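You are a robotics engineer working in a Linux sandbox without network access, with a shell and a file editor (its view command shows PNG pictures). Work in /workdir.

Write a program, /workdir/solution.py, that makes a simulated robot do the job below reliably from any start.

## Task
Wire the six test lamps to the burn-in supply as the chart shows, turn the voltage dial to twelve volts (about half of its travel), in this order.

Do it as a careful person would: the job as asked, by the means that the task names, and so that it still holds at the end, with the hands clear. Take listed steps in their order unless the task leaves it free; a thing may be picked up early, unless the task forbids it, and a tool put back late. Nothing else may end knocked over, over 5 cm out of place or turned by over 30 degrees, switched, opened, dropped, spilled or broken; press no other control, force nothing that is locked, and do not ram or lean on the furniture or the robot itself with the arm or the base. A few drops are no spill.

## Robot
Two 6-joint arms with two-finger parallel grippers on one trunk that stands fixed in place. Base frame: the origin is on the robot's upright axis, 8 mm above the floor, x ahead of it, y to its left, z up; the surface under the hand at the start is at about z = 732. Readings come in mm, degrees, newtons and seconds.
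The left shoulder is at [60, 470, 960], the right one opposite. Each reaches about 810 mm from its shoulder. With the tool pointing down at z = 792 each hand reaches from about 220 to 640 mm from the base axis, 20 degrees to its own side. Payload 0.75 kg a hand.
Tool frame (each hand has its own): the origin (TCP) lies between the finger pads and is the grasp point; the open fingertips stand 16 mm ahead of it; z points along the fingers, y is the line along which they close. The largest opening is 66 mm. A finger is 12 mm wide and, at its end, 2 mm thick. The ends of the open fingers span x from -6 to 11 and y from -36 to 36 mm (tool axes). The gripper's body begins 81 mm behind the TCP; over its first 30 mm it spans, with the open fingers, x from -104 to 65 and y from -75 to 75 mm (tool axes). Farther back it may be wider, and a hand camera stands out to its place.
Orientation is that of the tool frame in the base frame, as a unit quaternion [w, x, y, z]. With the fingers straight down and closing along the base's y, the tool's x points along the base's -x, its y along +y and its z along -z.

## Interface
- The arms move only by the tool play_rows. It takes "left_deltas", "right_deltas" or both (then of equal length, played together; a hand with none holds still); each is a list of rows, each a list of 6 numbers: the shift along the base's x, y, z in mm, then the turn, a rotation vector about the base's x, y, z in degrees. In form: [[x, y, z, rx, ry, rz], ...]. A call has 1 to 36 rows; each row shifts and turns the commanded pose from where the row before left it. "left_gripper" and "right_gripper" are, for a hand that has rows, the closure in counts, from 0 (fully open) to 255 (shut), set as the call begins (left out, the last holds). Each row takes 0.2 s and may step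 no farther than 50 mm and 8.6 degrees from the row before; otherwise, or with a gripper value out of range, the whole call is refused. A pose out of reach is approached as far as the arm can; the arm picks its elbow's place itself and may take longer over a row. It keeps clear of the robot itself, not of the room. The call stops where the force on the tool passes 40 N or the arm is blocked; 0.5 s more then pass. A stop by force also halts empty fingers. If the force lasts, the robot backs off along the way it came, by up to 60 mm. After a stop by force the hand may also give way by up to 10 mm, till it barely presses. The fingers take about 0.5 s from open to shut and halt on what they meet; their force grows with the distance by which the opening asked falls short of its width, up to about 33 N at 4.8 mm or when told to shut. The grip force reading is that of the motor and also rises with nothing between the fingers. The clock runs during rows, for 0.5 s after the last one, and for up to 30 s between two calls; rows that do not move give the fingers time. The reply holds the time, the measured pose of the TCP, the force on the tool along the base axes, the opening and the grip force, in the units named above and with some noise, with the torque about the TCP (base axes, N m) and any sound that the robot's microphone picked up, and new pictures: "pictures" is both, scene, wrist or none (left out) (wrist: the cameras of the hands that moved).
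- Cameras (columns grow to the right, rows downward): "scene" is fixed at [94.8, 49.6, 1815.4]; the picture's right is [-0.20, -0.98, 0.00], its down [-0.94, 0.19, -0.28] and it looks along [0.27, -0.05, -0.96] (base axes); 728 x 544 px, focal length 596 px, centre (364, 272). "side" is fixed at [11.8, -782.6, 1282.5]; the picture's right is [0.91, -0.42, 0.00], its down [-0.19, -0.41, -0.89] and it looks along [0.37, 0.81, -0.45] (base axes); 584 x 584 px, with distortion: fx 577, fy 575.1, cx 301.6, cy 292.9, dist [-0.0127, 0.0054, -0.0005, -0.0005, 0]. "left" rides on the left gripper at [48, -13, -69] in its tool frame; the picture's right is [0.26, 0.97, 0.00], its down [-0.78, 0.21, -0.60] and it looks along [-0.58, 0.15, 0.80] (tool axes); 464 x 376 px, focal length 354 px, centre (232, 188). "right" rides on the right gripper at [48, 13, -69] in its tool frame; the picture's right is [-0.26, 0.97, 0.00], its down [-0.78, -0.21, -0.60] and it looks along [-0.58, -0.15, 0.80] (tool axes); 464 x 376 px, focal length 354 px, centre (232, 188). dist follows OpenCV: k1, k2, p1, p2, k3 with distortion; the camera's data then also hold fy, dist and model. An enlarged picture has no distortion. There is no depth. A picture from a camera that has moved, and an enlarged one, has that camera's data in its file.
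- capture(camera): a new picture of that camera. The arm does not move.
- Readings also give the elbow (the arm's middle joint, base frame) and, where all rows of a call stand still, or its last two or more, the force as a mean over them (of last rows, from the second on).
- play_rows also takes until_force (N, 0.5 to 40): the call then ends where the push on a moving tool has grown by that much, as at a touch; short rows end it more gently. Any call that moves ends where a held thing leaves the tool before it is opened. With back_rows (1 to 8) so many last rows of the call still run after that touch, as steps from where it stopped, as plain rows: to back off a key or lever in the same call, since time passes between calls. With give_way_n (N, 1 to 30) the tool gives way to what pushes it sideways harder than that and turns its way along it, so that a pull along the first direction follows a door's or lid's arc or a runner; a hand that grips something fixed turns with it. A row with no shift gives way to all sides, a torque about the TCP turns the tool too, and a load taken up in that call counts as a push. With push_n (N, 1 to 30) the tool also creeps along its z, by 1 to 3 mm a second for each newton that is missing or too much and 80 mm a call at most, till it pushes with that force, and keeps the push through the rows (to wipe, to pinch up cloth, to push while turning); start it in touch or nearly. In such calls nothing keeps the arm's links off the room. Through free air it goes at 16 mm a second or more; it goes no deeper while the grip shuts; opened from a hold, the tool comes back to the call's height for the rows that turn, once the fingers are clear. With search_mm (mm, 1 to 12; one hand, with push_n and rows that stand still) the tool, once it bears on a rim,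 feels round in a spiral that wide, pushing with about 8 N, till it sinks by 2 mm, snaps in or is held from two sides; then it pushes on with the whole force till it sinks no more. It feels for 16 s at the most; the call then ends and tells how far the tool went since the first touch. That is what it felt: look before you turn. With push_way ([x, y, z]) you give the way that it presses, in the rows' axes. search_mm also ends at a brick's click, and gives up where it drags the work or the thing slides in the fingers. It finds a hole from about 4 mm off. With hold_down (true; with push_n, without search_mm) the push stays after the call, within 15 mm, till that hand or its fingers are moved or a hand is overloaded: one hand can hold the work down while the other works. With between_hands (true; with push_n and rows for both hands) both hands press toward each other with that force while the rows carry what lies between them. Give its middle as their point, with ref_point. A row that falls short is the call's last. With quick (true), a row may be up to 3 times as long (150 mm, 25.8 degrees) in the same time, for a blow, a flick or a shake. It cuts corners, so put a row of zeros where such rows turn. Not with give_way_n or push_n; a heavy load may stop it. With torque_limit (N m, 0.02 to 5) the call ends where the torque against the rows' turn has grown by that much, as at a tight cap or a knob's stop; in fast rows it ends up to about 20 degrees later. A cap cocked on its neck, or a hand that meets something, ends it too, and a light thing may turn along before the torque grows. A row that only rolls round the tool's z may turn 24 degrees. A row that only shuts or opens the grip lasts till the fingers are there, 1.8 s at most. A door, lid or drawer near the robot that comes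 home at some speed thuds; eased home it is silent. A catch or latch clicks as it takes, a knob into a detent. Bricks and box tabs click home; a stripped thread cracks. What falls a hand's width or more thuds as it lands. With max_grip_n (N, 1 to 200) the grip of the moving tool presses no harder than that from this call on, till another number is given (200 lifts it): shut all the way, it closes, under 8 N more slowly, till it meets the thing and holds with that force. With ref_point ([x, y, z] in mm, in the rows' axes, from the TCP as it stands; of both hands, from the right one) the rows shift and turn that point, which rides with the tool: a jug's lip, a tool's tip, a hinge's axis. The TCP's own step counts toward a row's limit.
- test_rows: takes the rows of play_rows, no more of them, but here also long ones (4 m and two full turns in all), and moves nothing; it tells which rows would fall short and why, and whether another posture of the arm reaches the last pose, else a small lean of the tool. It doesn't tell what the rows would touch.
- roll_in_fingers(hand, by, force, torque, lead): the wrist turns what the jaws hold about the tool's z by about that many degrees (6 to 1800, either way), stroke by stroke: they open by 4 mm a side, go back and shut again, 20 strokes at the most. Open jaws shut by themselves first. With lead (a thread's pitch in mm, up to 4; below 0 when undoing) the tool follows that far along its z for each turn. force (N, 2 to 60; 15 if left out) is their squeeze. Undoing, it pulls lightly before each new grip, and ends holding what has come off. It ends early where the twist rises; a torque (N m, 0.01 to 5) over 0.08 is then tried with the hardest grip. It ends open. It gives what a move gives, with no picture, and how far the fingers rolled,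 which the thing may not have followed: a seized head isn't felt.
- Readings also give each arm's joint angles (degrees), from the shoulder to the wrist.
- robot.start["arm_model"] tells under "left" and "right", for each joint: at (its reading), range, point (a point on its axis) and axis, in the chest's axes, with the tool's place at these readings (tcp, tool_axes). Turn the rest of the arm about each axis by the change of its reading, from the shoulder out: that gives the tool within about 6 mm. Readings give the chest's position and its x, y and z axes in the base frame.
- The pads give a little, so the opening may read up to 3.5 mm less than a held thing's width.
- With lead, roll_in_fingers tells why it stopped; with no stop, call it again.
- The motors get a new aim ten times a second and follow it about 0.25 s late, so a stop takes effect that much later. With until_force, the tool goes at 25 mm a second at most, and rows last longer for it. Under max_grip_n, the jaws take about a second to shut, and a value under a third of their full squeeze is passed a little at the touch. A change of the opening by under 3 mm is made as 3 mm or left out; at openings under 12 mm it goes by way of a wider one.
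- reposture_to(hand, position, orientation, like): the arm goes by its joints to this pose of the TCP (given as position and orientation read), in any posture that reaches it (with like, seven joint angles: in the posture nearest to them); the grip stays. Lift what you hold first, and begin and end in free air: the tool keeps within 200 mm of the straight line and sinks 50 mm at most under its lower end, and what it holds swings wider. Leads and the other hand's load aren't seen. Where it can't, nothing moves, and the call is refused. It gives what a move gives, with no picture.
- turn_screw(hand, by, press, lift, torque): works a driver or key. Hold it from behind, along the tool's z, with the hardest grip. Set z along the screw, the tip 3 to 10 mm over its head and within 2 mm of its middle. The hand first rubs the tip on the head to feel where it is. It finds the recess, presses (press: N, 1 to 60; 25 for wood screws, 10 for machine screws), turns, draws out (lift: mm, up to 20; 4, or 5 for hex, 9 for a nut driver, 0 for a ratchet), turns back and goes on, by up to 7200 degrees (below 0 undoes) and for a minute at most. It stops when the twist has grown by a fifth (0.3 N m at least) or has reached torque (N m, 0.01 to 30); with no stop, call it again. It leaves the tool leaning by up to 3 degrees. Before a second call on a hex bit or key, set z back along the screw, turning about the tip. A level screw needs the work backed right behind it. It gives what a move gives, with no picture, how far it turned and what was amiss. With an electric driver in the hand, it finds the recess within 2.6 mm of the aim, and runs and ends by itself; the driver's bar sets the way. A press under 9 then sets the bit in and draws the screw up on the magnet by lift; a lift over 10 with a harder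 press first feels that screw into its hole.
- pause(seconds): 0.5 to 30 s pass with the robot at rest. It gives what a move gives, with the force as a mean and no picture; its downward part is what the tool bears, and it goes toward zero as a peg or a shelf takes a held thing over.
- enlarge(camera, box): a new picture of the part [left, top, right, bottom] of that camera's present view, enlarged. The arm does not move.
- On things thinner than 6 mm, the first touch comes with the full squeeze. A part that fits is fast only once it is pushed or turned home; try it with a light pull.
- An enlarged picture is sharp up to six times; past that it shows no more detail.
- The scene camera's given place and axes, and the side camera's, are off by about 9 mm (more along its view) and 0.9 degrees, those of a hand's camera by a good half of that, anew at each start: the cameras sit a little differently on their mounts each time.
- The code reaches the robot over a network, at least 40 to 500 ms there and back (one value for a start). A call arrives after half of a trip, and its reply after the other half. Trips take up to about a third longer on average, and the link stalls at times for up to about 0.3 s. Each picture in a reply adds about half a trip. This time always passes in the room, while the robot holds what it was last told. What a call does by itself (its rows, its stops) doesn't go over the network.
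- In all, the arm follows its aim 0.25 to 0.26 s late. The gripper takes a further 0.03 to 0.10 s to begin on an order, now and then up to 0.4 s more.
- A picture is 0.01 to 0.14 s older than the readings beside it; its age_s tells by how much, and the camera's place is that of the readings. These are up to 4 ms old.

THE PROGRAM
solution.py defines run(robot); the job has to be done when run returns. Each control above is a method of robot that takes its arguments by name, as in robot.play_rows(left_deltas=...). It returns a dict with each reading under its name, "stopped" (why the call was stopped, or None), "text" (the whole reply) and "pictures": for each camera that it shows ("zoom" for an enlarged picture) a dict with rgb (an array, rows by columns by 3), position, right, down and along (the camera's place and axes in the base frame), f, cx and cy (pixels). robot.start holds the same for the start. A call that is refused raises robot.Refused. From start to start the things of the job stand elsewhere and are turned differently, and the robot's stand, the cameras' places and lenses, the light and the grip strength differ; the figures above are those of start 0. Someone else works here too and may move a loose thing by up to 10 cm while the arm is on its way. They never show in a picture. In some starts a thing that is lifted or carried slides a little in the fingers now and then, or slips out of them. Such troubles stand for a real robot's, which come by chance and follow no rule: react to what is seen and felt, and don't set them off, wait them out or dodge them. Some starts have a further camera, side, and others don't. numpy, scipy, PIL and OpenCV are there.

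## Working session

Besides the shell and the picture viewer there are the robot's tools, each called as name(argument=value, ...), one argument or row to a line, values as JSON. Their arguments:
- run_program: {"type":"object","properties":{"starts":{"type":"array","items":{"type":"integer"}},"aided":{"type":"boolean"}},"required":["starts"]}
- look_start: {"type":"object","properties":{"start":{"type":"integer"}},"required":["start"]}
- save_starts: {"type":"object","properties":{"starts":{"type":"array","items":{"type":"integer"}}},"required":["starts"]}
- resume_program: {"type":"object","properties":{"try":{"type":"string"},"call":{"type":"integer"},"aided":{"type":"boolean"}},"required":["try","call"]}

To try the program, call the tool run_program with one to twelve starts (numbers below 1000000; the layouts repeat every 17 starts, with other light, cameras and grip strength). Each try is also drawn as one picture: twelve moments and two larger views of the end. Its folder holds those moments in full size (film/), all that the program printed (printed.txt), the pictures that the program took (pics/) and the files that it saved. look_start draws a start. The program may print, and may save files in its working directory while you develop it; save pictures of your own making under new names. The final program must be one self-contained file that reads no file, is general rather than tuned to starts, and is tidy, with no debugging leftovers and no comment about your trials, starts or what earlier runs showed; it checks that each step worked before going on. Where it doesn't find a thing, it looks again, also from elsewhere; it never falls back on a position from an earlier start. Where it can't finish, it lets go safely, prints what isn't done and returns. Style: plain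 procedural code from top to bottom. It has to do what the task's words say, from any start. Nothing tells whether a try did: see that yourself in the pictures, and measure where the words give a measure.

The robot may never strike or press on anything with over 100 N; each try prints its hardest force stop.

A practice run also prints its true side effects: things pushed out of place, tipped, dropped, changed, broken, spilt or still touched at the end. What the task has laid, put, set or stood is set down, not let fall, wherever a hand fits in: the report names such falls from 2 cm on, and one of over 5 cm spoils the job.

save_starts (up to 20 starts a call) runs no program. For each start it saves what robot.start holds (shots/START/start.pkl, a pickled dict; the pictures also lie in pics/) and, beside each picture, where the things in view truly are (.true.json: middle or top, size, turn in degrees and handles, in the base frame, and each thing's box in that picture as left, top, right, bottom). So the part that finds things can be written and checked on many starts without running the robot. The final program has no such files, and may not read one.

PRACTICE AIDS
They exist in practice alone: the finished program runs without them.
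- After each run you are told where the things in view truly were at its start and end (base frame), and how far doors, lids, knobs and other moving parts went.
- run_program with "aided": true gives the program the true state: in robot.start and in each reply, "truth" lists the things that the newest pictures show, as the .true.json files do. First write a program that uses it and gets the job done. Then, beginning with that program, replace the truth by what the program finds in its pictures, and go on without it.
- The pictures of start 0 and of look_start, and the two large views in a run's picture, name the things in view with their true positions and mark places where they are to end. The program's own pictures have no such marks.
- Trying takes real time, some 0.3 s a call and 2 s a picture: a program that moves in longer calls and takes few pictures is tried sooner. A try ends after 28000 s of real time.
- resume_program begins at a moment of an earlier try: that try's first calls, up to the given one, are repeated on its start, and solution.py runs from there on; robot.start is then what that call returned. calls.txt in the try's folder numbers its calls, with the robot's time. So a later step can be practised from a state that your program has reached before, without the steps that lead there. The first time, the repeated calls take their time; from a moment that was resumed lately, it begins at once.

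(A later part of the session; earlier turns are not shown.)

```bash
cd /workdir && ls && wc -l src/*.py && cat build.py ed.py hooks.py
```

```text
__pycache__
build.py
cal.pkl
cal2.pkl
dev.py
ed.py
hooks.py
jobs.pkl
kin.py
lib.py
mont.py
pf.py
pics
pl.py
runs
servo.py
shots
solution.py
src
start0
t1.py
t2.py
t3.py
t4.py
t5.py
t6.py
t7.py
t8.py
t9.py
tiles.pkl
v
vis.py
x1.py
x2.py
  153 src/a_base.py
  201 src/b_arm.py
  216 src/c_rig.py
  132 src/d_plug.py
   87 src/e_start.py
  170 src/f_plan.py
  251 src/g_skill.py
    7 src/z_run.py
 1217 total
#!/usr/bin/env python3
"""build.py [final] : src/*.py -> lib.py (dev) and solution.py"""
import glob,sys,re
text=''.join(open(f).read() for f in sorted(glob.glob('/workdir/src/*.py')))
open('/workdir/lib.py','w').write(text)
if 'final' in sys.argv:
    open('/workdir/solution.py','w').write(''.join(l for l in text.splitlines(True) if '#DEV' not in l).rstrip()+'\n')
elif len(sys.argv)>1:
    open('/workdir/solution.py','w').write(text+open(sys.argv[1]).read())
def sub(f,a,b):
    f='/workdir/src/'+f if '/' not in f else f
    s=open(f).read(); assert s.count(a)==1,(f,s.count(a),a); open(f,'w').write(s.replace(a,b))
def setdef(f,name,text):
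    """replace the top-level function `name` by text"""
    import re
    f='/workdir/src/'+f; s=open(f).read()
    m=re.search(r'^def '+name+r'\(.*?(?=^\n\n\S|\Z|^\n\Z)',s,re.S|re.M); assert m,name
    open(f,'w').write(s[:m.start()]+(text.strip('\n')+'\n' if text else '')+s[m.end()+(0 if text else 2):])
"""dev hooks"""
import numpy as np, pickle, os, time, cv2, sys
np.set_printoptions(precision=1,suppress=True,linewidth=250)
D6=np.array([1,1,1,57.3,57.3,57.3])
_S=dict(n=0,k=0,t=0)
def note(*a):
    s=' '.join(('%.2f'%x if isinstance(x,(float,np.floating)) else ' '.join(str(x).replace('array','').split())) for x in a)
    if os.getcwd()=='/workdir':print(s);return
    with open('notes.txt','a') as f:f.write(f"[{_S['n']}] {s}\n")
class Counted:
    def __init__(s,r,n=0):s.r=r;s.start=r.start;s.Refused=r.Refused;_S['n']=n
    def __getattr__(s,name):
        def call(**k):
            try:r=getattr(s.r,name)(**k)
            except s.Refused as e:note('REFUSED',name,e);raise
            _S['n']+=1
            if 'left_position' in r:pickle.dump(dict(n=_S['n'],name=name,args=k,reply={a:b for a,b in r.items() if a!='pictures'}),open('log.pkl','ab'))
            extra=[l for l in r['text'].splitlines() if not l.startswith(('left_','right_','time_s','chest','left joints allow','right joints allow'))]
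            if name=='play_rows' and extra and extra!=['ok']:
                with open('texts.txt','a') as f:f.write(f"[{_S['n']}] {extra}\n")
            if r.get('stopped'):note('STOPPED',r['stopped'])
            return r
        return call
def save_job(job):
    os.makedirs('jobs',exist_ok=True)
    pickle.dump({k:v for k,v in vars(job).items() if k not in('robot','reply')},open(f"jobs/{_S['n']}.pkl",'wb'))
def load_job(robot,run,n):
    from types import SimpleNamespace
    return SimpleNamespace(robot=Counted(robot,n) if robot else None,reply=robot.start if robot else None,**pickle.load(open(f'/workdir/runs/{run}/jobs/{n}.pkl','rb')))
def keep(tag,**k):
    os.makedirs('kept',exist_ok=True);_S['k']+=1
    import gzip
    pickle.dump(k,gzip.open(f"kept/{_S['n']:04d}_{tag}.pkl",'wb',1))
def kept(f):
    import gzip
    return pickle.load(gzip.open(f))
def overlay(view,pose,guess=None):
    import lib
    im=view.rgb.copy()
    for P,c in((guess,(0,255,255)),(pose,(255,0,255))):
        if P is None:continue
        pts,_=lib.plug_outline(lib.place(np.linalg.inv(P)@view.pose))
        for u in lib.project(view,lib.transform(P,np.r_[pts,[[24,0,0]]])):cv2.circle(im,tuple(int(np.clip(a,-1e4,1e4)+.5) for a in u),1 if P is pose else 0,c,-1)
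    return im
def draw(tag,view,pose,guess=None):
    os.makedirs('drawn',exist_ok=True);cv2.imwrite(f"drawn/{_S['n']:04d}_{tag}.png",overlay(view,pose,guess)[...,::-1])
def pp(P):
    from scipy.spatial.transform import Rotation
    return np.r_[P[:3,3],Rotation.from_matrix(P[:3,:3]).as_euler('ZYX',degrees=True)]
def tilt_of(g):return np.degrees(np.arctan2(g[0,2],-g[2,2]))
def mosaic(views,job,name=None):
    import lib
    G=lib.grid(np.arange(10,-270,-1.),np.arange(520,-520,-1.),[8]).reshape(280,-1,3);im=np.zeros(G.shape,np.uint8)
    for t in views:
        u=lib.project(t,G);m=lib.sample(np.ones_like(t.clear),u)>.99;im[m]=lib.sample(t.rgb,u)[m]
    for c,ps in job.loose.items():
        for p in ps:
            q=lib.transform(p,[[-16,9,0],[16,9,0],[26,0,0],[16,-9,0],[-16,-9,0]]);cv2.polylines(im,[np.c_[520-q[:,1],10-q[:,0]].round().astype(np.int32)],False,(255,0,255),1)
    os.makedirs('drawn',exist_ok=True);cv2.imwrite(name or f"drawn/{_S['n']:04d}_plan.png",im[...,::-1])
```

```bash
cd /workdir && cat src/a_base.py src/b_arm.py
```

```text
"""Wires the six test lamps to the burn-in supply, then sets its dial to twelve volts.

Lengths are in mm and poses are 4x4 matrices. Places are in the bench frame unless said
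otherwise: its origin lies on the bench under the middle of the supply's front face, x points
into that face, y to the left and z up. A plug's own frame has its origin in the middle of its
body and x along its pin.
"""
from types import SimpleNamespace

import cv2
import numpy as np
from numpy.linalg import inv, norm
from scipy.optimize import least_squares
from scipy.spatial.transform import Rotation
import sys; sys.path.insert(0, '/workdir'); from hooks import *  #DEV

X, Y, Z = np.eye(3)

# The wiring chart: each lead's colour, with its lamp holder and its socket on the supply.
CHART = {"red": "A2", "yellow": "B4", "blue": "C1", "white": "D3", "green": "E6", "black": "F5"}

# The rig: the supply and the lamp holders are screwed down in one row.
SOCKET_Y = {"A": 390., "B": 295., "C": 200., "D": -200., "E": -295., "F": -390.,
            "1": 105., "2": 63., "3": 21., "4": -21., "5": -63., "6": -105.}
SOCKET_Z, SOCKET_RADIUS = 42., 3.3
FACE_FOOT, BAND_FOOT, BAND_TOP, BOX_TOP = 2.1, 55.1, 82.45, 84.
FACES = [(0., 138.4)] + [(SOCKET_Y[name], 31.4) for name in "ABCDEF"]
BENCH_FRONT = -245.

# A plug, measured from the middle of its body.
PLUG_HALF = np.array([14., 6.5, 6.5])
PIN_END = 24.

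# The tool's frame is taken between the ends of the fingers; this is their place from the TCP.
FINGERTIPS = np.array([3.5, 0., 16.5])
STILL = [0.] * 6


# ---------------------------------------------------------------- geometry

def unit(vectors):
    return vectors / np.maximum(norm(vectors, axis=-1, keepdims=True), 1e-9)


def grid(*axes):
    """Every combination of the axes' values, one to a row."""
    return np.stack(np.meshgrid(*axes, indexing="ij"), -1).reshape(-1, len(axes)).astype(float)


def spin(axis, angle):
    """Rotation matrices about the coordinate axis with this index."""
    i, j = (axis + 1) % 3, (axis + 2) % 3
    matrix = np.zeros(np.shape(angle) + (3, 3))
    matrix[..., axis, axis] = 1
    matrix[..., i, i] = matrix[..., j, j] = np.cos(angle)
    matrix[..., j, i], matrix[..., i, j] = np.sin(angle), -np.sin(angle)
    return matrix


def turn(vector):
    return Rotation.from_rotvec(vector).as_matrix()


def turn_between(first, second):
    """The rotation vector that takes the first pose's axes to the second's."""
    return Rotation.from_matrix(second[..., :3, :3] @ first[..., :3, :3].swapaxes(-1, -2)).as_rotvec()


def frame(position=(0, 0, 0), rotation=np.eye(3)):
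    pose = np.zeros(np.broadcast_shapes(np.shape(position)[:-1], np.shape(rotation)[:-2]) + (4, 4))
    pose[..., :3, :3], pose[..., :3, 3], pose[..., 3, 3] = rotation, position, 1
    return pose


def place(pose):
    return pose[..., :3, 3]


def shifted(pose, shift):
    return frame(shift) @ pose


def transform(pose, points):
    return np.asarray(points, float) @ pose[..., :3, :3].swapaxes(-1, -2) + pose[..., None, :3, 3]


def difference(first, second):
    """Shift and rotation vector from the first pose to the second."""
    return np.concatenate([place(second) - place(first), turn_between(first, second)], -1)


def heading(pose):
    return np.arctan2(pose[..., 1, 0], pose[..., 0, 0])


def attitude(yaw, tilt, roll=0.):
    """Tool axes: fingers down, tilted forward, rolled sideways, then turned (degrees)."""
    return spin(2, np.radians(yaw)) @ spin(0, np.radians(roll)) @ spin(1, np.radians(180 - tilt))


# ---------------------------------------------------------------- pictures

def reported_pose(picture):
    axes = np.transpose([picture["right"], picture["down"], picture["along"]])
    return frame(picture["position"], Rotation.from_matrix(axes).as_matrix())


def make_view(picture, pose):
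    """A picture with its camera's pose; `clear` marks the pixels that the robot does not cover."""
    rgb = np.ascontiguousarray(picture["rgb"], np.uint8)
    return SimpleNamespace(rgb=rgb, pose=pose, focal=picture["f"], clear=np.ones(rgb.shape[:2], np.float32),
                           centre=np.array([picture["cx"], picture["cy"]]) - .5)


def reposed(view, pose):
    return SimpleNamespace(**{**vars(view), "pose": pose})


def project(view, points):
    local = (np.asarray(points, float) - place(view.pose)) @ view.pose[:3, :3]
    return local[..., :2] / np.maximum(local[..., 2:], 1.) * view.focal + view.centre


def sample(image, pixels):
    """The image's values at these pixels; zero outside it."""
    count = pixels.size // 2
    table = np.zeros((count // 1024 + 1, 1024, 2), np.float32)
    table.reshape(-1, 2)[:count] = pixels.reshape(-1, 2)
    values = cv2.remap(image, table, None, cv2.INTER_LINEAR, borderMode=cv2.BORDER_CONSTANT)
    return values.reshape((-1,) + image.shape[2:])[:count].reshape(pixels.shape[:-1] + image.shape[2:])


def hide(view, points):
    """Marks what a convex thing with these corners covers."""
    cv2.fillConvexPoly(view.clear, cv2.convexHull(project(view, points).astype(np.int32)), 0)


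def blurred(image, sigma):
    return cv2.GaussianBlur(image.astype(np.float32), (0, 0), sigma)


def ramp(values, zero, one):
    return np.clip((values - zero) / (one - zero), 0, 1)


def enlarge(job, camera, view, points):
    """An enlarged view of these points, from a camera that has not moved since it took the view."""
    pixels, size = project(view, points), np.array(view.rgb.shape[1::-1])
    low = np.clip(pixels.min(0), 0, size - 40)
    high = np.clip(pixels.max(0), low + 40, size)
    reply = job.robot.enlarge(camera=camera, box=[int(edge) for edge in (*low, *high)])
    return make_view(reply["pictures"]["zoom"], view.pose)


# ---------------------------------------------------------------- arms

# How far each joint's aim has to lead it before friction lets it go.
DEAD_BAND = np.radians([.15, 1.05, .33, .1, .15, .15])
# Give of each joint under load, in radians for a N mm.
GIVE = np.radians(1e-3) / np.array([2.4, 7.7, 6.1, 3., 4.2, 2.])
# Spread of an arm's unknowns: joint offsets, sag of four joints, shift and turn of its camera.
ERROR_SPREAD = np.array([.02] * 3 + [.06] * 3 + [.03] * 4 + [6.] * 3 + [.01] * 3)


def read_pose(reply, name):
    w, x, y, z = reply[name + "_orientation"]
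    return frame(reply[name + "_position"], Rotation.from_quat([x, y, z, w]).as_matrix())


def make_arm(start, name, side):
    model = start["arm_model"][name]
    chain = np.array([model["point"][1], model["point"][3], model["point"][5], model["tcp"]])
    tool = read_pose(start, name) @ frame(FINGERTIPS)
    arm = SimpleNamespace(name=name, side=side, shoulder=chain[0] + start["chest position"],
                          links=norm(np.diff(chain, axis=0), axis=1), lead=np.zeros(6),
                          error=np.zeros(len(ERROR_SPREAD)), sightings=[], finger_fit=None,
                          mount=inv(tool) @ reported_pose(start["pictures"][name]))
    read_arm(arm, start)
    return arm


def read_arm(arm, reply):
    arm.joints = inverse_kinematics(arm, read_pose(reply, arm.name))
    arm.width = reply[arm.name + "_width"]
    arm.force = np.array(reply.get(arm.name + "_mean force", reply[arm.name + "_wrist_force"]))


def kinematics(arm, joints):
    """The TCP's pose in the base frame."""
    waist, shoulder, elbow, roll, pitch, twist = np.moveaxis(joints, -1, 0)
    upper = spin(2, waist) @ spin(1, shoulder)
    fore = upper @ spin(1, elbow)
    hand = fore @ spin(2, roll) @ spin(1, pitch) @ spin(2, twist)
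    reach = sum(length * link[..., 2] for length, link in zip(arm.links, (upper, fore, hand)))
    return frame(arm.shoulder + reach, hand)


def inverse_kinematics(arm, pose):
    """The joints for a pose in the base frame; the elbow is straight if it is out of reach."""
    upper, fore, hand = arm.links
    x, y, z = np.moveaxis(place(pose) - hand * pose[..., :3, 2] - arm.shoulder, -1, 0)
    waist = np.arctan2(y, x)
    elbow = np.arccos(np.clip((x * x + y * y + z * z - upper ** 2 - fore ** 2) / (2 * upper * fore), -1, 1))
    shoulder = np.arctan2(np.hypot(x, y), z) - np.arctan2(fore * np.sin(elbow), upper + fore * np.cos(elbow))
    wrist = spin(1, -shoulder - elbow) @ spin(2, -waist) @ pose[..., :3, :3]
    return np.stack([waist, shoulder, elbow, np.arctan2(wrist[..., 1, 2], wrist[..., 0, 2]),
                     np.arccos(np.clip(wrist[..., 2, 2], -1, 1)),
                     np.arctan2(wrist[..., 2, 1], -wrist[..., 2, 0])], -1)


def joint_errors(arm, joints):
    """How far the joints truly stand from their readings: an offset, and sag under the arm's weight."""
    nudged = joints[..., None, :] + np.eye(6) * 1e-4
    lever = (kinematics(arm, nudged)[..., 2, 3] - kinematics(arm, joints)[..., None, 2, 3]) / 1e-4
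    return arm.error[:6] + np.r_[0, arm.error[6:10], 0] * lever / 500


def bench_pose(job):
    return frame(job.bench[:3], spin(2, job.bench[3]))


def tool_pose(job, arm, joints=None):
    """Where the tool truly is at these readings, or at the present ones."""
    joints = arm.joints if joints is None else joints
    return inv(bench_pose(job)) @ kinematics(arm, joints + joint_errors(arm, joints)) @ frame(FINGERTIPS)


def joints_for(job, arm, pose):
    """The readings at which the tool truly has this pose."""
    true = inverse_kinematics(arm, bench_pose(job) @ pose @ frame(-FINGERTIPS))
    return true - joint_errors(arm, true - joint_errors(arm, true))


def comfort(joints):
    """Degrees left before a joint's end, a straight elbow or a straight wrist."""
    low, high = [-160, -80, 20, -160, 14, -168], [160, 78, 160, 160, 120, 168]
    return np.minimum(np.degrees(joints) - low, high - np.degrees(joints)).min(-1)


def camera_mount(arm):
    return frame(place(arm.mount) + arm.error[10:13], turn(arm.error[13:]) @ arm.mount[:3, :3])


def closure(opening):
    """The gripper's counts for an opening."""
    return int(np.clip(round(255 * (1 - opening / 66)), 0, 255))


def route(arm, start, end, step):
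    """Joints along a straight line of the tool, with the wrist turning evenly."""
    first, last = kinematics(arm, start), kinematics(arm, end)
    count = int(max(norm(place(last) - place(first)) / step, norm(turn_between(first, last)) / .11,
                    np.abs(end - start).max() / .16)) + 1
    poses = kinematics(arm, np.linspace(start, end, count + 1))
    poses[:, :3, 3] = np.linspace(place(first), place(last), count + 1)
    return list(inverse_kinematics(arm, poses[1:]))


def rows_between(arm, first, second, least=1):
    row = difference(kinematics(arm, first), kinematics(arm, second))
    row[3:] = np.degrees(row[3:])
    parts = max(least, int(max(norm(row[:3]) / 48, norm(row[3:]) / 8.3)) + 1)
    return [(row / parts).tolist()] * parts


def rows_along(arm, path):
    """Rows that take the joints along the path, each joint led by its dead band; and the last aim."""
    rows, joints, lead = [], arm.joints, arm.lead
    for following in path:
        aim = joints + lead
        change = following - joints
        turning = (np.abs(change) > 4e-4) & (np.sign(change) * lead < DEAD_BAND - .002)
        joints, lead = following, np.where(turning, np.sign(change) * DEAD_BAND, lead)
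        rows += rows_between(arm, aim, joints + lead)
    return rows, joints + lead


def remaining_lead(lag, moved):
    """A joint that has followed its aim has stopped near the edge of its dead band."""
    slid = ramp(np.abs(moved), .001, .003) * ramp(np.abs(moved), -.03, .015)
    way = np.sign(np.where(np.abs(lag) > .5 * DEAD_BAND + .003, lag, moved))
    return np.clip(lag + slid * (way * DEAD_BAND - lag), -DEAD_BAND - .001, DEAD_BAND + .001)


def send(job, rows, **options):
    """Plays rows, given by the arms' names, and takes the readings; tells why it stopped, if it did."""
    job.reply = job.robot.play_rows(**{name + "_deltas": deltas for name, deltas in rows.items()}, **options)
    for arm in job.arms:
        read_arm(arm, job.reply)
    return job.reply["stopped"]


def play(job, paths, rest=2, **options):
    """Plays joint paths, given as (arm, path) pairs, together; tells why it stopped, if it did."""
    plans = [(arm, arm.joints, *rows_along(arm, path)) for arm, path in paths]
    count = max(len(rows) for _, _, rows, _ in plans) + rest
    for first in range(0, count, 36):
        part = {arm.name: (rows + [STILL] * count)[first:min(first + 36, count)] for arm, _, rows, _ in plans}
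        stopped = send(job, part, **options)
        if stopped:
            break
    for arm, before, _, aim in plans:
        arm.lead = np.zeros(6) if stopped else remaining_lead(aim - arm.joints, arm.joints - before)
    return stopped


def nudge(job, arm, change):
    """Shifts the joints' aim whether or not they can follow; tells why it stopped, if it did."""
    aim = arm.joints + arm.lead
    stopped = send(job, {arm.name: rows_between(arm, aim, aim + change, 2) + [STILL] * 2})
    arm.lead = np.zeros(6) if stopped else aim + change - arm.joints
    return stopped


def set_opening(job, arm, opening):
    send(job, {arm.name: [STILL] * 4}, **{arm.name + "_gripper": closure(opening)})


def path_through(job, arm, poses, step=40.):
    path = [arm.joints]
    for pose in poses:
        path += route(arm, path[-1], joints_for(job, arm, pose), step)
    return path[1:]


def move(job, arm, *poses, step=40., opening=None, **options):
    """Takes the tool through these poses."""
    if opening is not None:
        options[arm.name + "_gripper"] = closure(opening)
    return play(job, [(arm, path_through(job, arm, poses, step))], **options)


def jacobian(job, arm, offset):
    """How a frame that rides with the tool shifts and turns with each joint."""
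    nudged = tool_pose(job, arm, arm.joints + np.eye(6) * 1e-4)
    return difference(tool_pose(job, arm) @ offset, nudged @ offset).T / 1e-4


def settle(job, arm, target, point=(0, 0, 0), tolerance=.6, tries=4):
    """Corrects what friction has left, for one point of the tool; the stiff shoulder rests if it can."""
    offset, weights = frame(point), np.array([1, 1, 1, 25, 25, 25])
    for _ in range(tries):
        now = tool_pose(job, arm) @ offset
        miss = difference(now, target @ offset)
        if norm(miss[:3]) < tolerance and norm(miss[3:]) < .035:
            return True
        slopes = jacobian(job, arm, offset)
        if abs(np.linalg.lstsq(slopes, miss)[0][1]) < .01:
            slopes[:, 1] = 0
        change = np.linalg.lstsq(slopes * weights[:, None], miss * weights)[0]
        if np.abs(change).max() > .3 or play(job, [(arm, [arm.joints + change])]):
            return False
    return norm(place(tool_pose(job, arm) @ offset) - place(target @ offset)) < 3 * tolerance
```

```bash
cd /workdir && cat src/c_rig.py src/d_plug.py
```

```text
# ---------------------------------------------------------------- fitting edges

# How far all edges of one kind may seem shifted together, as the light plays on their rounding.
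EDGE_DOUBT = {"socket": .3, "band foot": .1, "band top": .4, "face foot": .8, "face side": .8,
              "band side": .6, "top": .6, "finger": .02}


def edge(point, tangent, bright, kind):
    """A bit of an edge: where it is, how it runs, its brighter side, and its kind's number."""
    return [*point, *tangent, *bright, list(EDGE_DOUBT).index(kind)]


def rig_edges(eye):
    """The edges of the rig that show well from this place."""
    edges = []
    foot = FACE_FOOT - ramp(np.arctan2(eye[2] - SOCKET_Z, -eye[0]), .6, .2)
    for middle, half in FACES:
        facing = unit(np.array([0, middle, SOCKET_Z]) - eye)[0] > .12
        for y in middle + np.linspace(3 - half, half - 3, int(half / 2.5)):
            if eye[2] > (115 if facing else 500):
                edges.append(edge((0, y, BAND_TOP), Y, Z + X, "band top"))
            if facing:
                edges += [edge((0, y, BAND_FOOT), Y, -Z, "band foot"), edge((0, y, foot), Y, Z, "face foot")]
        for side in (-1, 1) if facing else ():
            y = middle + side * half
            outward = side * unit(np.array([0, y, SOCKET_Z]) - eye)[1]
            if outward > .05:
                edges += [edge((0, y, z), Z, -side * Y, "face side") for z in range(6, 52, 5)]
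            elif outward < -.1:
                edges += [edge((0, y, z), Z, side * Y, "band side") for z in range(58, 81, 3)]
    for y in SOCKET_Y.values():
        centre = np.array([0, y, SOCKET_Z])
        if unit(centre - eye)[0] > .12:
            for axes in spin(0, np.arange(12) * np.pi / 6):
                edges.append(edge(centre + SOCKET_RADIUS * axes[1], axes[2], axes[1], "socket"))
    if eye[2] > 500:
        edges += [edge((99.5, y, BOX_TOP - .5), Y, -X, "top") for y in range(-130, 131, 8)]
    if eye[2] > 160:
        edges += [edge((x, side * 139.5, BOX_TOP - .5), X, -side * Y, "top")
                  for x in range(6, 95, 4) for side in (-1, 1) if eye[2] > 500 or side * eye[1] < 130]
    return np.array(edges).reshape(-1, 10)


def finger_outline(side, opening):
    """A finger as its own camera sees it: the tip's far and near corner, and the edges that leave them."""
    return (np.array([-5.1, side * opening / 2, 0]), np.array([-.39, side * .11, -1]),
            np.array([5.1, side * (opening / 2 + 1.5), 0]), np.array([.19, side * .46, -1]))


def finger_edges(opening):
    edges = []
    for side in (-1, 1):
        far, far_way, near, near_way = finger_outline(side, opening)
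        edges += [edge(far + along * X, X, -side * Y, "finger") for along in np.linspace(1.5, 8.5, 10)]
        for along in np.linspace(2, 22, 14):
            edges.append(edge(far + along * far_way, far_way, -side * Y, "finger"))
            edges.append(edge(near + along * near_way, near_way, X, "finger"))
    return np.array(edges)


def find_edges(view, image, edges, reach):
    """Looks across each edge for the step in brightness, within this many mm.

    Gives the edges found, their offsets in pixels, and how these grow as the edges shift.
    """
    pixels = project(view, edges[:, :3])
    local = transform(inv(view.pose), edges[:, :3])
    shown = (local[:, 2] > 30) & (sample(view.clear, pixels) > .99)
    edges, pixels, local = edges[shown], pixels[shown], local[shown]
    across = unit(project(view, edges[:, :3] + .1 * edges[:, 3:6]) - pixels)[:, ::-1] * [-1, 1]
    brightward = project(view, edges[:, :3] + .1 * edges[:, 6:9]) - pixels
    across *= np.sign((brightward * across).sum(1, keepdims=True))
    slopes = np.c_[across, -(across * local[:, :2]).sum(1) / local[:, 2]] @ view.pose[:3, :3].T
    slopes *= view.focal / local[:, 2:]
    scale = norm(slopes, axis=1, keepdims=True)
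    span = np.maximum(reach * scale, 2.)
    share = np.linspace(-1, 1, int(min(4 * span.max(initial=4), 160)) | 1)
    steps = share * span
    line = pixels[:, None] + steps[..., None] * across[:, None]
    bright, dark = sample(image, line + across[:, None]), sample(image, line - across[:, None])
    rise = (bright - dark) * (sample(view.clear, line - 2 * across[:, None]) > .99)
    best = (rise / (bright + dark + 40) * (1 - .4 * share ** 2)).argmax(1, keepdims=True)
    weights = np.maximum(rise - .5 * np.take_along_axis(rise, best, 1), 0)
    weights *= np.abs(steps - np.take_along_axis(steps, best, 1)) < 3.5
    offsets = (weights * steps).sum(1) / (weights.sum(1) + 1e-6)
    found, margin = pixels + offsets[:, None] * across, np.clip(1.2 * scale, 2, 6) * across
    bright, dark = sample(image, found + margin), sample(image, found - margin)
    good = (bright > 1.35 * dark + 6) & (bright > 35) & (np.abs(share[best[:, 0]]) < 1)
    return edges[good], offsets[good], slopes[good]


def fit_camera(views, edges, pivot, spread, reaches, channel=0):
    """Moves the camera of these views till the edges lie on their pictures.

    `spread` is how far it may be off, in mm at the pivot and in radians. The result has the pose,
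    its covariance as a shift and turn about the pivot, and how many edges agree with it.
    """
    images = [blurred(view.rgb[..., channel], .8) for view in views]
    doubts = np.array(list(EDGE_DOUBT.values()))
    prior = np.diag(np.r_[np.repeat(spread, 3), doubts] ** -2.)
    pose, total = views[0].pose, np.zeros(len(prior))
    for reach in reaches:
        parts = [find_edges(reposed(view, pose), image, edges, reach) for view, image in zip(views, images)]
        found, offsets, slopes = map(np.concatenate, zip(*parts))
        kinds = np.eye(len(doubts))[found[:, 9].astype(int)] * norm(slopes, axis=1, keepdims=True)
        design = np.c_[-slopes, np.cross(slopes, found[:, :3] - pivot), kinds]
        noise = np.hypot(.3, kinds @ (.08 + .4 * doubts))
        change = np.zeros(len(prior))
        for softness in (6 * reach, 3 * reach, 1.5 * reach, 2.5):
            weights = .25 / (noise * (1 + ((offsets - design @ change) / (noise * softness)) ** 2)) ** 2
            normal = design.T @ (design * weights[:, None]) + prior
            change = np.linalg.solve(normal, design.T @ (weights * offsets) - prior @ total)
        pose = frame(pivot + change[:3], turn(change[3:6])) @ frame(-pivot) @ pose
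        pivot = pivot + change[:3]
        total[:6] += change[:6]
    return SimpleNamespace(pose=pose, pivot=pivot, covariance=inv(normal)[:6, :6], found=len(found),
                           bias=np.where(kinds.any(0), change[6:], np.nan),  #DEV
                           agreeing=int((np.abs(offsets - design @ change) < 2.5 * noise).sum()))


def is_sound(fit):
    return fit.agreeing > max(50, .65 * fit.found)


# ---------------------------------------------------------------- finding the rig

def find_supply(view):
    """The supply's white top with its red switch, in a view in the base frame: score, x, y and turn."""
    xs, ys = np.arange(250, 850, 2.), np.arange(-350, 350, 2.)
    plan = sample(view.rgb, project(view, grid(xs, ys, [824]).reshape(len(xs), -1, 3))).astype(np.float32)
    white = ramp(plan.min(2) / (np.percentile(plan.min(2), 97) + 1), .55, .8)
    red = ramp((plan[..., 0] - plan[..., 1:].max(2)) / (plan[..., 0] + 10), .1, .3)
    patch = grid(range(-70, 71, 2), range(-160, 161, 2), [0]).reshape(71, 161, 3)
    matches = []
    for yaw in np.radians(np.arange(-15, 15.1, 1.5)):
        local = (patch @ spin(2, yaw))[..., :2]
        off_top = (np.abs(local) - [50, 140]).max(2)
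        off_switch = (np.abs(local - [-3, 8]) - [10, 7]).max(2)
        score = sum(weight * cv2.filter2D(image, -1, area / area.sum()) for weight, image, area in (
            (1, white, off_top < 0), (-1, white, np.abs(off_top - 6) < 6),
            (.3, red, off_switch < 0), (-.9, red, np.abs(off_switch - 12) < 8)))
        i, j = np.unravel_index(score.argmax(), score.shape)
        matches.append((score[i, j], xs[i] - 50 * np.cos(yaw), ys[j] - 50 * np.sin(yaw), yaw))
    return max(matches)


def likely_turns(view, count=6):
    """Poses of a hand camera, turned by up to 12 degrees, in which its picture looks most like the rig."""
    rgb = blurred(view.rgb, 1.5)
    light = np.log(rgb[..., 0] + 15)
    mat = ramp(rgb[..., 0] / (rgb[..., 1] + 1), .7, .45) * ramp(rgb[..., 1], 25, 50)
    turns = grid(np.linspace(-.21, .21, 31), np.linspace(-.21, .21, 31), np.linspace(-.18, .18, 7))
    poses = view.pose @ frame(rotation=turn(turns))
    ys = np.concatenate([middle + np.arange(10 - half, half - 5, 14) for middle, half in FACES])

    def along_row(image, x, z, places=ys):
        local = transform(inv(poses), grid([x], places, [z]))
        return sample(image, project(reposed(view, frame()), local))

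    band_top, band_foot = along_row(light, 0, 76), along_row(light, 0, 62)
    top = ramp(along_row(light, 8, 88) - band_top, 0, .6) * (band_top > 2.5)
    face = ramp(along_row(light, 0, 48) - band_foot, 0, .4) * (band_foot > 2.5) * (1 - along_row(mat, 0, 48))
    foot = along_row(mat, -6, -5) * (1 - along_row(mat, 0, 10)) * ramp(along_row(light, 0, 10), 3.9, 4.2)
    score = (top * face + face * foot + top * face * foot + .3 * (top + face + foot)).sum(1)
    gaps = np.outer([-1, 1], [153, 247, 342, 435]).ravel()
    score *= 1 + 1.5 * along_row(mat, 0, 4, gaps).sum(1) / (score.max() + 1e-6)
    best = []
    for _ in range(count):
        best.append(score.argmax())
        score[norm((turns - turns[best[-1]])[:, :2], axis=1) < .035] = -1
    return poses[best]


def hide_fingers(arm, view):
    """Marks an arm's fingers in a view of its own camera."""
    for side in (-1, 1):
        far, far_way, near, near_way = finger_outline(side, arm.width - 1.5)
        hide(reposed(view, camera_mount(arm)), [far, far + 12 * X, far + 70 * far_way, near + 2 * X + 70 * near_way,
                                                far + 70 * far_way + side * 70 * Y])
    return view


def hand_view(job, arm):
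    picture = job.robot.capture(camera=arm.name)["pictures"][arm.name]
    return hide_fingers(arm, make_view(picture, tool_pose(job, arm) @ camera_mount(arm)))


def sighting(fit, joints, slack):
    """A camera fit as an observation for the calibration; `slack` is what the model cannot explain."""
    anchor = inv(fit.pose) @ frame(fit.pivot)
    weights = inv(np.linalg.cholesky(fit.covariance + np.diag(np.repeat(slack, 3) ** 2)))
    return joints, anchor, frame(fit.pivot), weights


def calibrate(job):
    """Finds the bench's pose and the arms' errors that explain all that the hand cameras have seen."""
    seen = [[np.array(column) for column in zip(*arm.sightings)] for arm in job.arms]

    def misfit(unknowns):
        job.bench = job.rough_bench + unknowns[:4] * [20, 20, 12, .03]
        misses = [unknowns]
        for arm, scaled, columns in zip(job.arms, unknowns[4:].reshape(2, -1), seen):
            arm.error = scaled * ERROR_SPREAD
            if arm.finger_fit:
                _, anchor, measured, weights = arm.finger_fit
                misses.append(weights @ difference(camera_mount(arm) @ anchor, measured))
            if columns:
                joints, anchor, measured, weights = columns
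                miss = difference(tool_pose(job, arm, joints) @ camera_mount(arm) @ anchor, measured)
                misses.append((weights @ miss[..., None]).ravel())
        return np.concatenate(misses)

    job.unknowns = least_squares(misfit, job.unknowns, loss="soft_l1", f_scale=2, max_nfev=25, ftol=1e-4).x
    misfit(job.unknowns)


# ---------------------------------------------------------------- seeing plugs

TONES = {"red": (3, -3, 0), "yellow": (2, 2, -4), "green": (0, 5, -5), "blue": (0, -5, 5),
         "white": (3, 0, 0), "black": (0, -2.5, 0)}


def likeness(view, colour):
    """For each pixel, from 0 to 1, how much it looks like a lead of this colour on the teal mat."""
    rgb = blurred(view.rgb, .8)
    mat = (rgb[..., 0] < .55 * rgb[..., 1]) & (np.abs(rgb[..., 2] / (rgb[..., 1] + 1) - 1.1) < .25)
    if mat.mean() > .05:
        rgb[..., 2] *= 1.1 / np.median(rgb[mat][:, 2] / rgb[mat][:, 1])
    red, green, blue = np.moveaxis(rgb / (rgb.max(2, keepdims=True) + 8), 2, 0)
    if colour == "red":
        return ramp(red - np.maximum(1.2 * green, blue), 0, .3)
    if colour == "yellow":
        return ramp(np.minimum(red, green) - blue, .05, .25)
    if colour == "green":
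        return ramp(green - np.maximum(1.3 * red, blue), .03, .22)
    if colour == "blue":
        return ramp(blue - np.maximum(red, green), .17, .32)
    mat_light = cv2.blur(rgb[..., 1] * mat, (151, 151)) + .01 * np.median(rgb[..., 1]) + .01
    light = rgb[..., 1] * (cv2.blur(mat.astype(np.float32), (151, 151)) + .01) / mat_light
    neutral = ramp(np.abs(blue - 1.03 * green), .28, .16) * ramp(red - green, .25, .15)
    if colour == "white":
        return neutral * ramp(red, .4, .65) * ramp(light, .85, 1.1)
    return neutral * np.maximum(ramp(red, .35, .6) * ramp(light, 1.05, .85), ramp(light, .5, .3))


def tone(view, colour):
    """An image in which a plug of this colour stands higher than the mat, the rig and the room."""
    return np.log(blurred(view.rgb, .8) + 25) @ np.float32(TONES[colour])


def plug_outline(eye):
    """Points of a plug's silhouette from this place in its frame, with their outward directions."""
    rounding = 2.5
    corners = grid(*[(-half, half) for half in PLUG_HALF - rounding])
    sideways = unit(np.cross(eye, X))
    axes = np.array([sideways, np.cross(unit(eye), sideways), -unit(eye)])

    def flat(points):
        local = (points - eye) @ axes.T
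        return (local[:, :2] / local[:, 2:] * norm(eye)).astype(np.float32)

    hull = corners[cv2.convexHull(flat(corners), returnPoints=False)[:, 0]]
    points, ways = [], []
    for start, end in zip(hull, np.roll(hull, -1, 0)):
        way = unit(np.cross(end - start, start - eye))
        way *= np.sign(way @ start)
        count = 9 if start[0] != end[0] else 5
        points += list(np.linspace(start, end, count) + rounding * way)
        ways += [way] * count
    points, ways = np.array(points), np.array(ways)
    stubs = flat(grid([-30, -26, -22, -18, 17, 20, 23], [0], [0]))
    free = norm(flat(points + ways)[:, None] - stubs, axis=2).min(1) > 4.2
    points, ways = list(points[free]), list(ways[free])
    for x, side in grid([-17, -19, -21, -23], [-1, 1]):
        point = x * X + side * sideways * np.interp(x, [-24, -14], [3.1, 4.6])
        if cv2.pointPolygonTest(flat(hull), flat(point[None])[0].tolist(), True) < -rounding - 1:
            points.append(point)
            ways.append(side * sideways)
    return np.array(points), np.array(ways)


def outline_match(view, image, poses):
    """For each pose, how well the image falls off across the plug's silhouette (1 at best)."""
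    points, ways = plug_outline(place(inv(poses[0]) @ view.pose))
    shown = sample(view.clear, project(view, transform(poses[0], points + ways))) > .99
    offsets = np.array([-1, 1])[:, None] * [.3, .8, 2.]
    probes = points[shown] + offsets[..., None, None] * ways[shown]
    local = transform(inv(view.pose) @ poses, probes.reshape(-1, 3))
    values = sample(image, local[..., :2] * (view.focal / local[..., 2:]) + view.centre)
    values = values.reshape(len(poses), 2, -1)
    channels = np.atleast_3d(image).shape[2]
    return np.tanh(values[:, 0] - values[:, 1]).clip(-.3).sum(1) / (3 * channels * max(shown.sum(), 12))


def fit_plug(looks, guess, spread, rounds=12):
    """The plug's pose that best fits these (view, image) pairs, and its match in each.

    `spread` is how far the guess may be off along and about the plug's own axes.
    """
    draws = np.random.default_rng(0).standard_normal((rounds, 500, 6))
    draws[:, 0] = 0
    mean, shape = np.zeros(6), np.eye(6)
    for draw in draws:
        trials = mean + draw @ shape.T
        poses = guess @ frame((trials * spread)[:, :3], turn((trials * spread)[:, 3:]))
        matches = np.array([outline_match(view, image, poses) for view, image in looks])
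        best = trials[np.argsort(.006 * (trials ** 2).sum(1) - matches.sum(0))[:30]]
        mean, shape = best.mean(0), np.linalg.cholesky(np.cov(best.T) + .15 * shape @ shape.T)
    return poses[0], matches[:, 0]


def plug_template(yaw):
    """Weights for a plan at 2 mm a pixel that favour a plug with this heading."""
    along, across, _ = (grid(range(-34, 35, 2), range(-34, 35, 2), [0]) @ spin(2, yaw)).T.reshape(3, 35, 35)
    off_body = np.maximum(np.abs(along) - 13, np.abs(across) - 5.5)
    off_boot = np.maximum(np.abs(along + 23) - 9, np.abs(across) - 1.8)
    around = (off_body > 4) & (off_body < 9) & (off_boot > 3)
    pin = (np.abs(along - 25) < 7) & (np.abs(across) < 3)
    return sum(weight * area / area.sum()
               for weight, area in ((1, off_body < 0), (.2, off_boot < 0), (-1, around), (-.2, pin)))


def spot_plugs(view, image):
    """Plugs that lie on the bench, as (match, pose), from a view and its likeness to their colour."""
    xs, ys = np.arange(-310, 60, 2.), np.arange(-680, 680, 2.)
    plan = sample(image * view.clear, project(view, grid(xs, ys, [8]).reshape(len(xs), -1, 3)))
    plan[xs > -3] = 0
    solid = cv2.blur(plan, (5, 5)) - cv2.blur(plan, (25, 25))
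    solid *= (xs[:, None] > BENCH_FRONT + 3) & (np.abs(ys) < 615)
    yaws = np.radians(np.arange(0, 360, 10))
    templates, plugs = [plug_template(yaw) for yaw in yaws], []
    for _ in range(6):
        row, column = np.unravel_index(solid.argmax(), solid.shape)
        if solid[row, column] < .5:
            break
        window = plan[row - 30:row + 31, column - 30:column + 31]
        scores = np.array([cv2.filter2D(window, -1, template)[20:41, 20:41] for template in templates])
        k, i, j = np.unravel_index(scores.argmax(), scores.shape)
        x, y = xs[row + i - 10], ys[column + j - 10]
        solid[row - 8:row + 9, column - 8:column + 9] = 0
        if scores[k, i, j] > .5:
            solid[np.hypot(xs[:, None] - x, ys - y) < 20] = 0
            guess = frame((x, y, PLUG_HALF[2]), spin(2, yaws[k]))
            pose, match = fit_plug([(view, 2 * image)], guess, [2, 1.5, 0, 0, 0, .1], rounds=5)
            plugs.append(((match[0] + scores[k, i, j]) / 2, pose))
    return plugs
```

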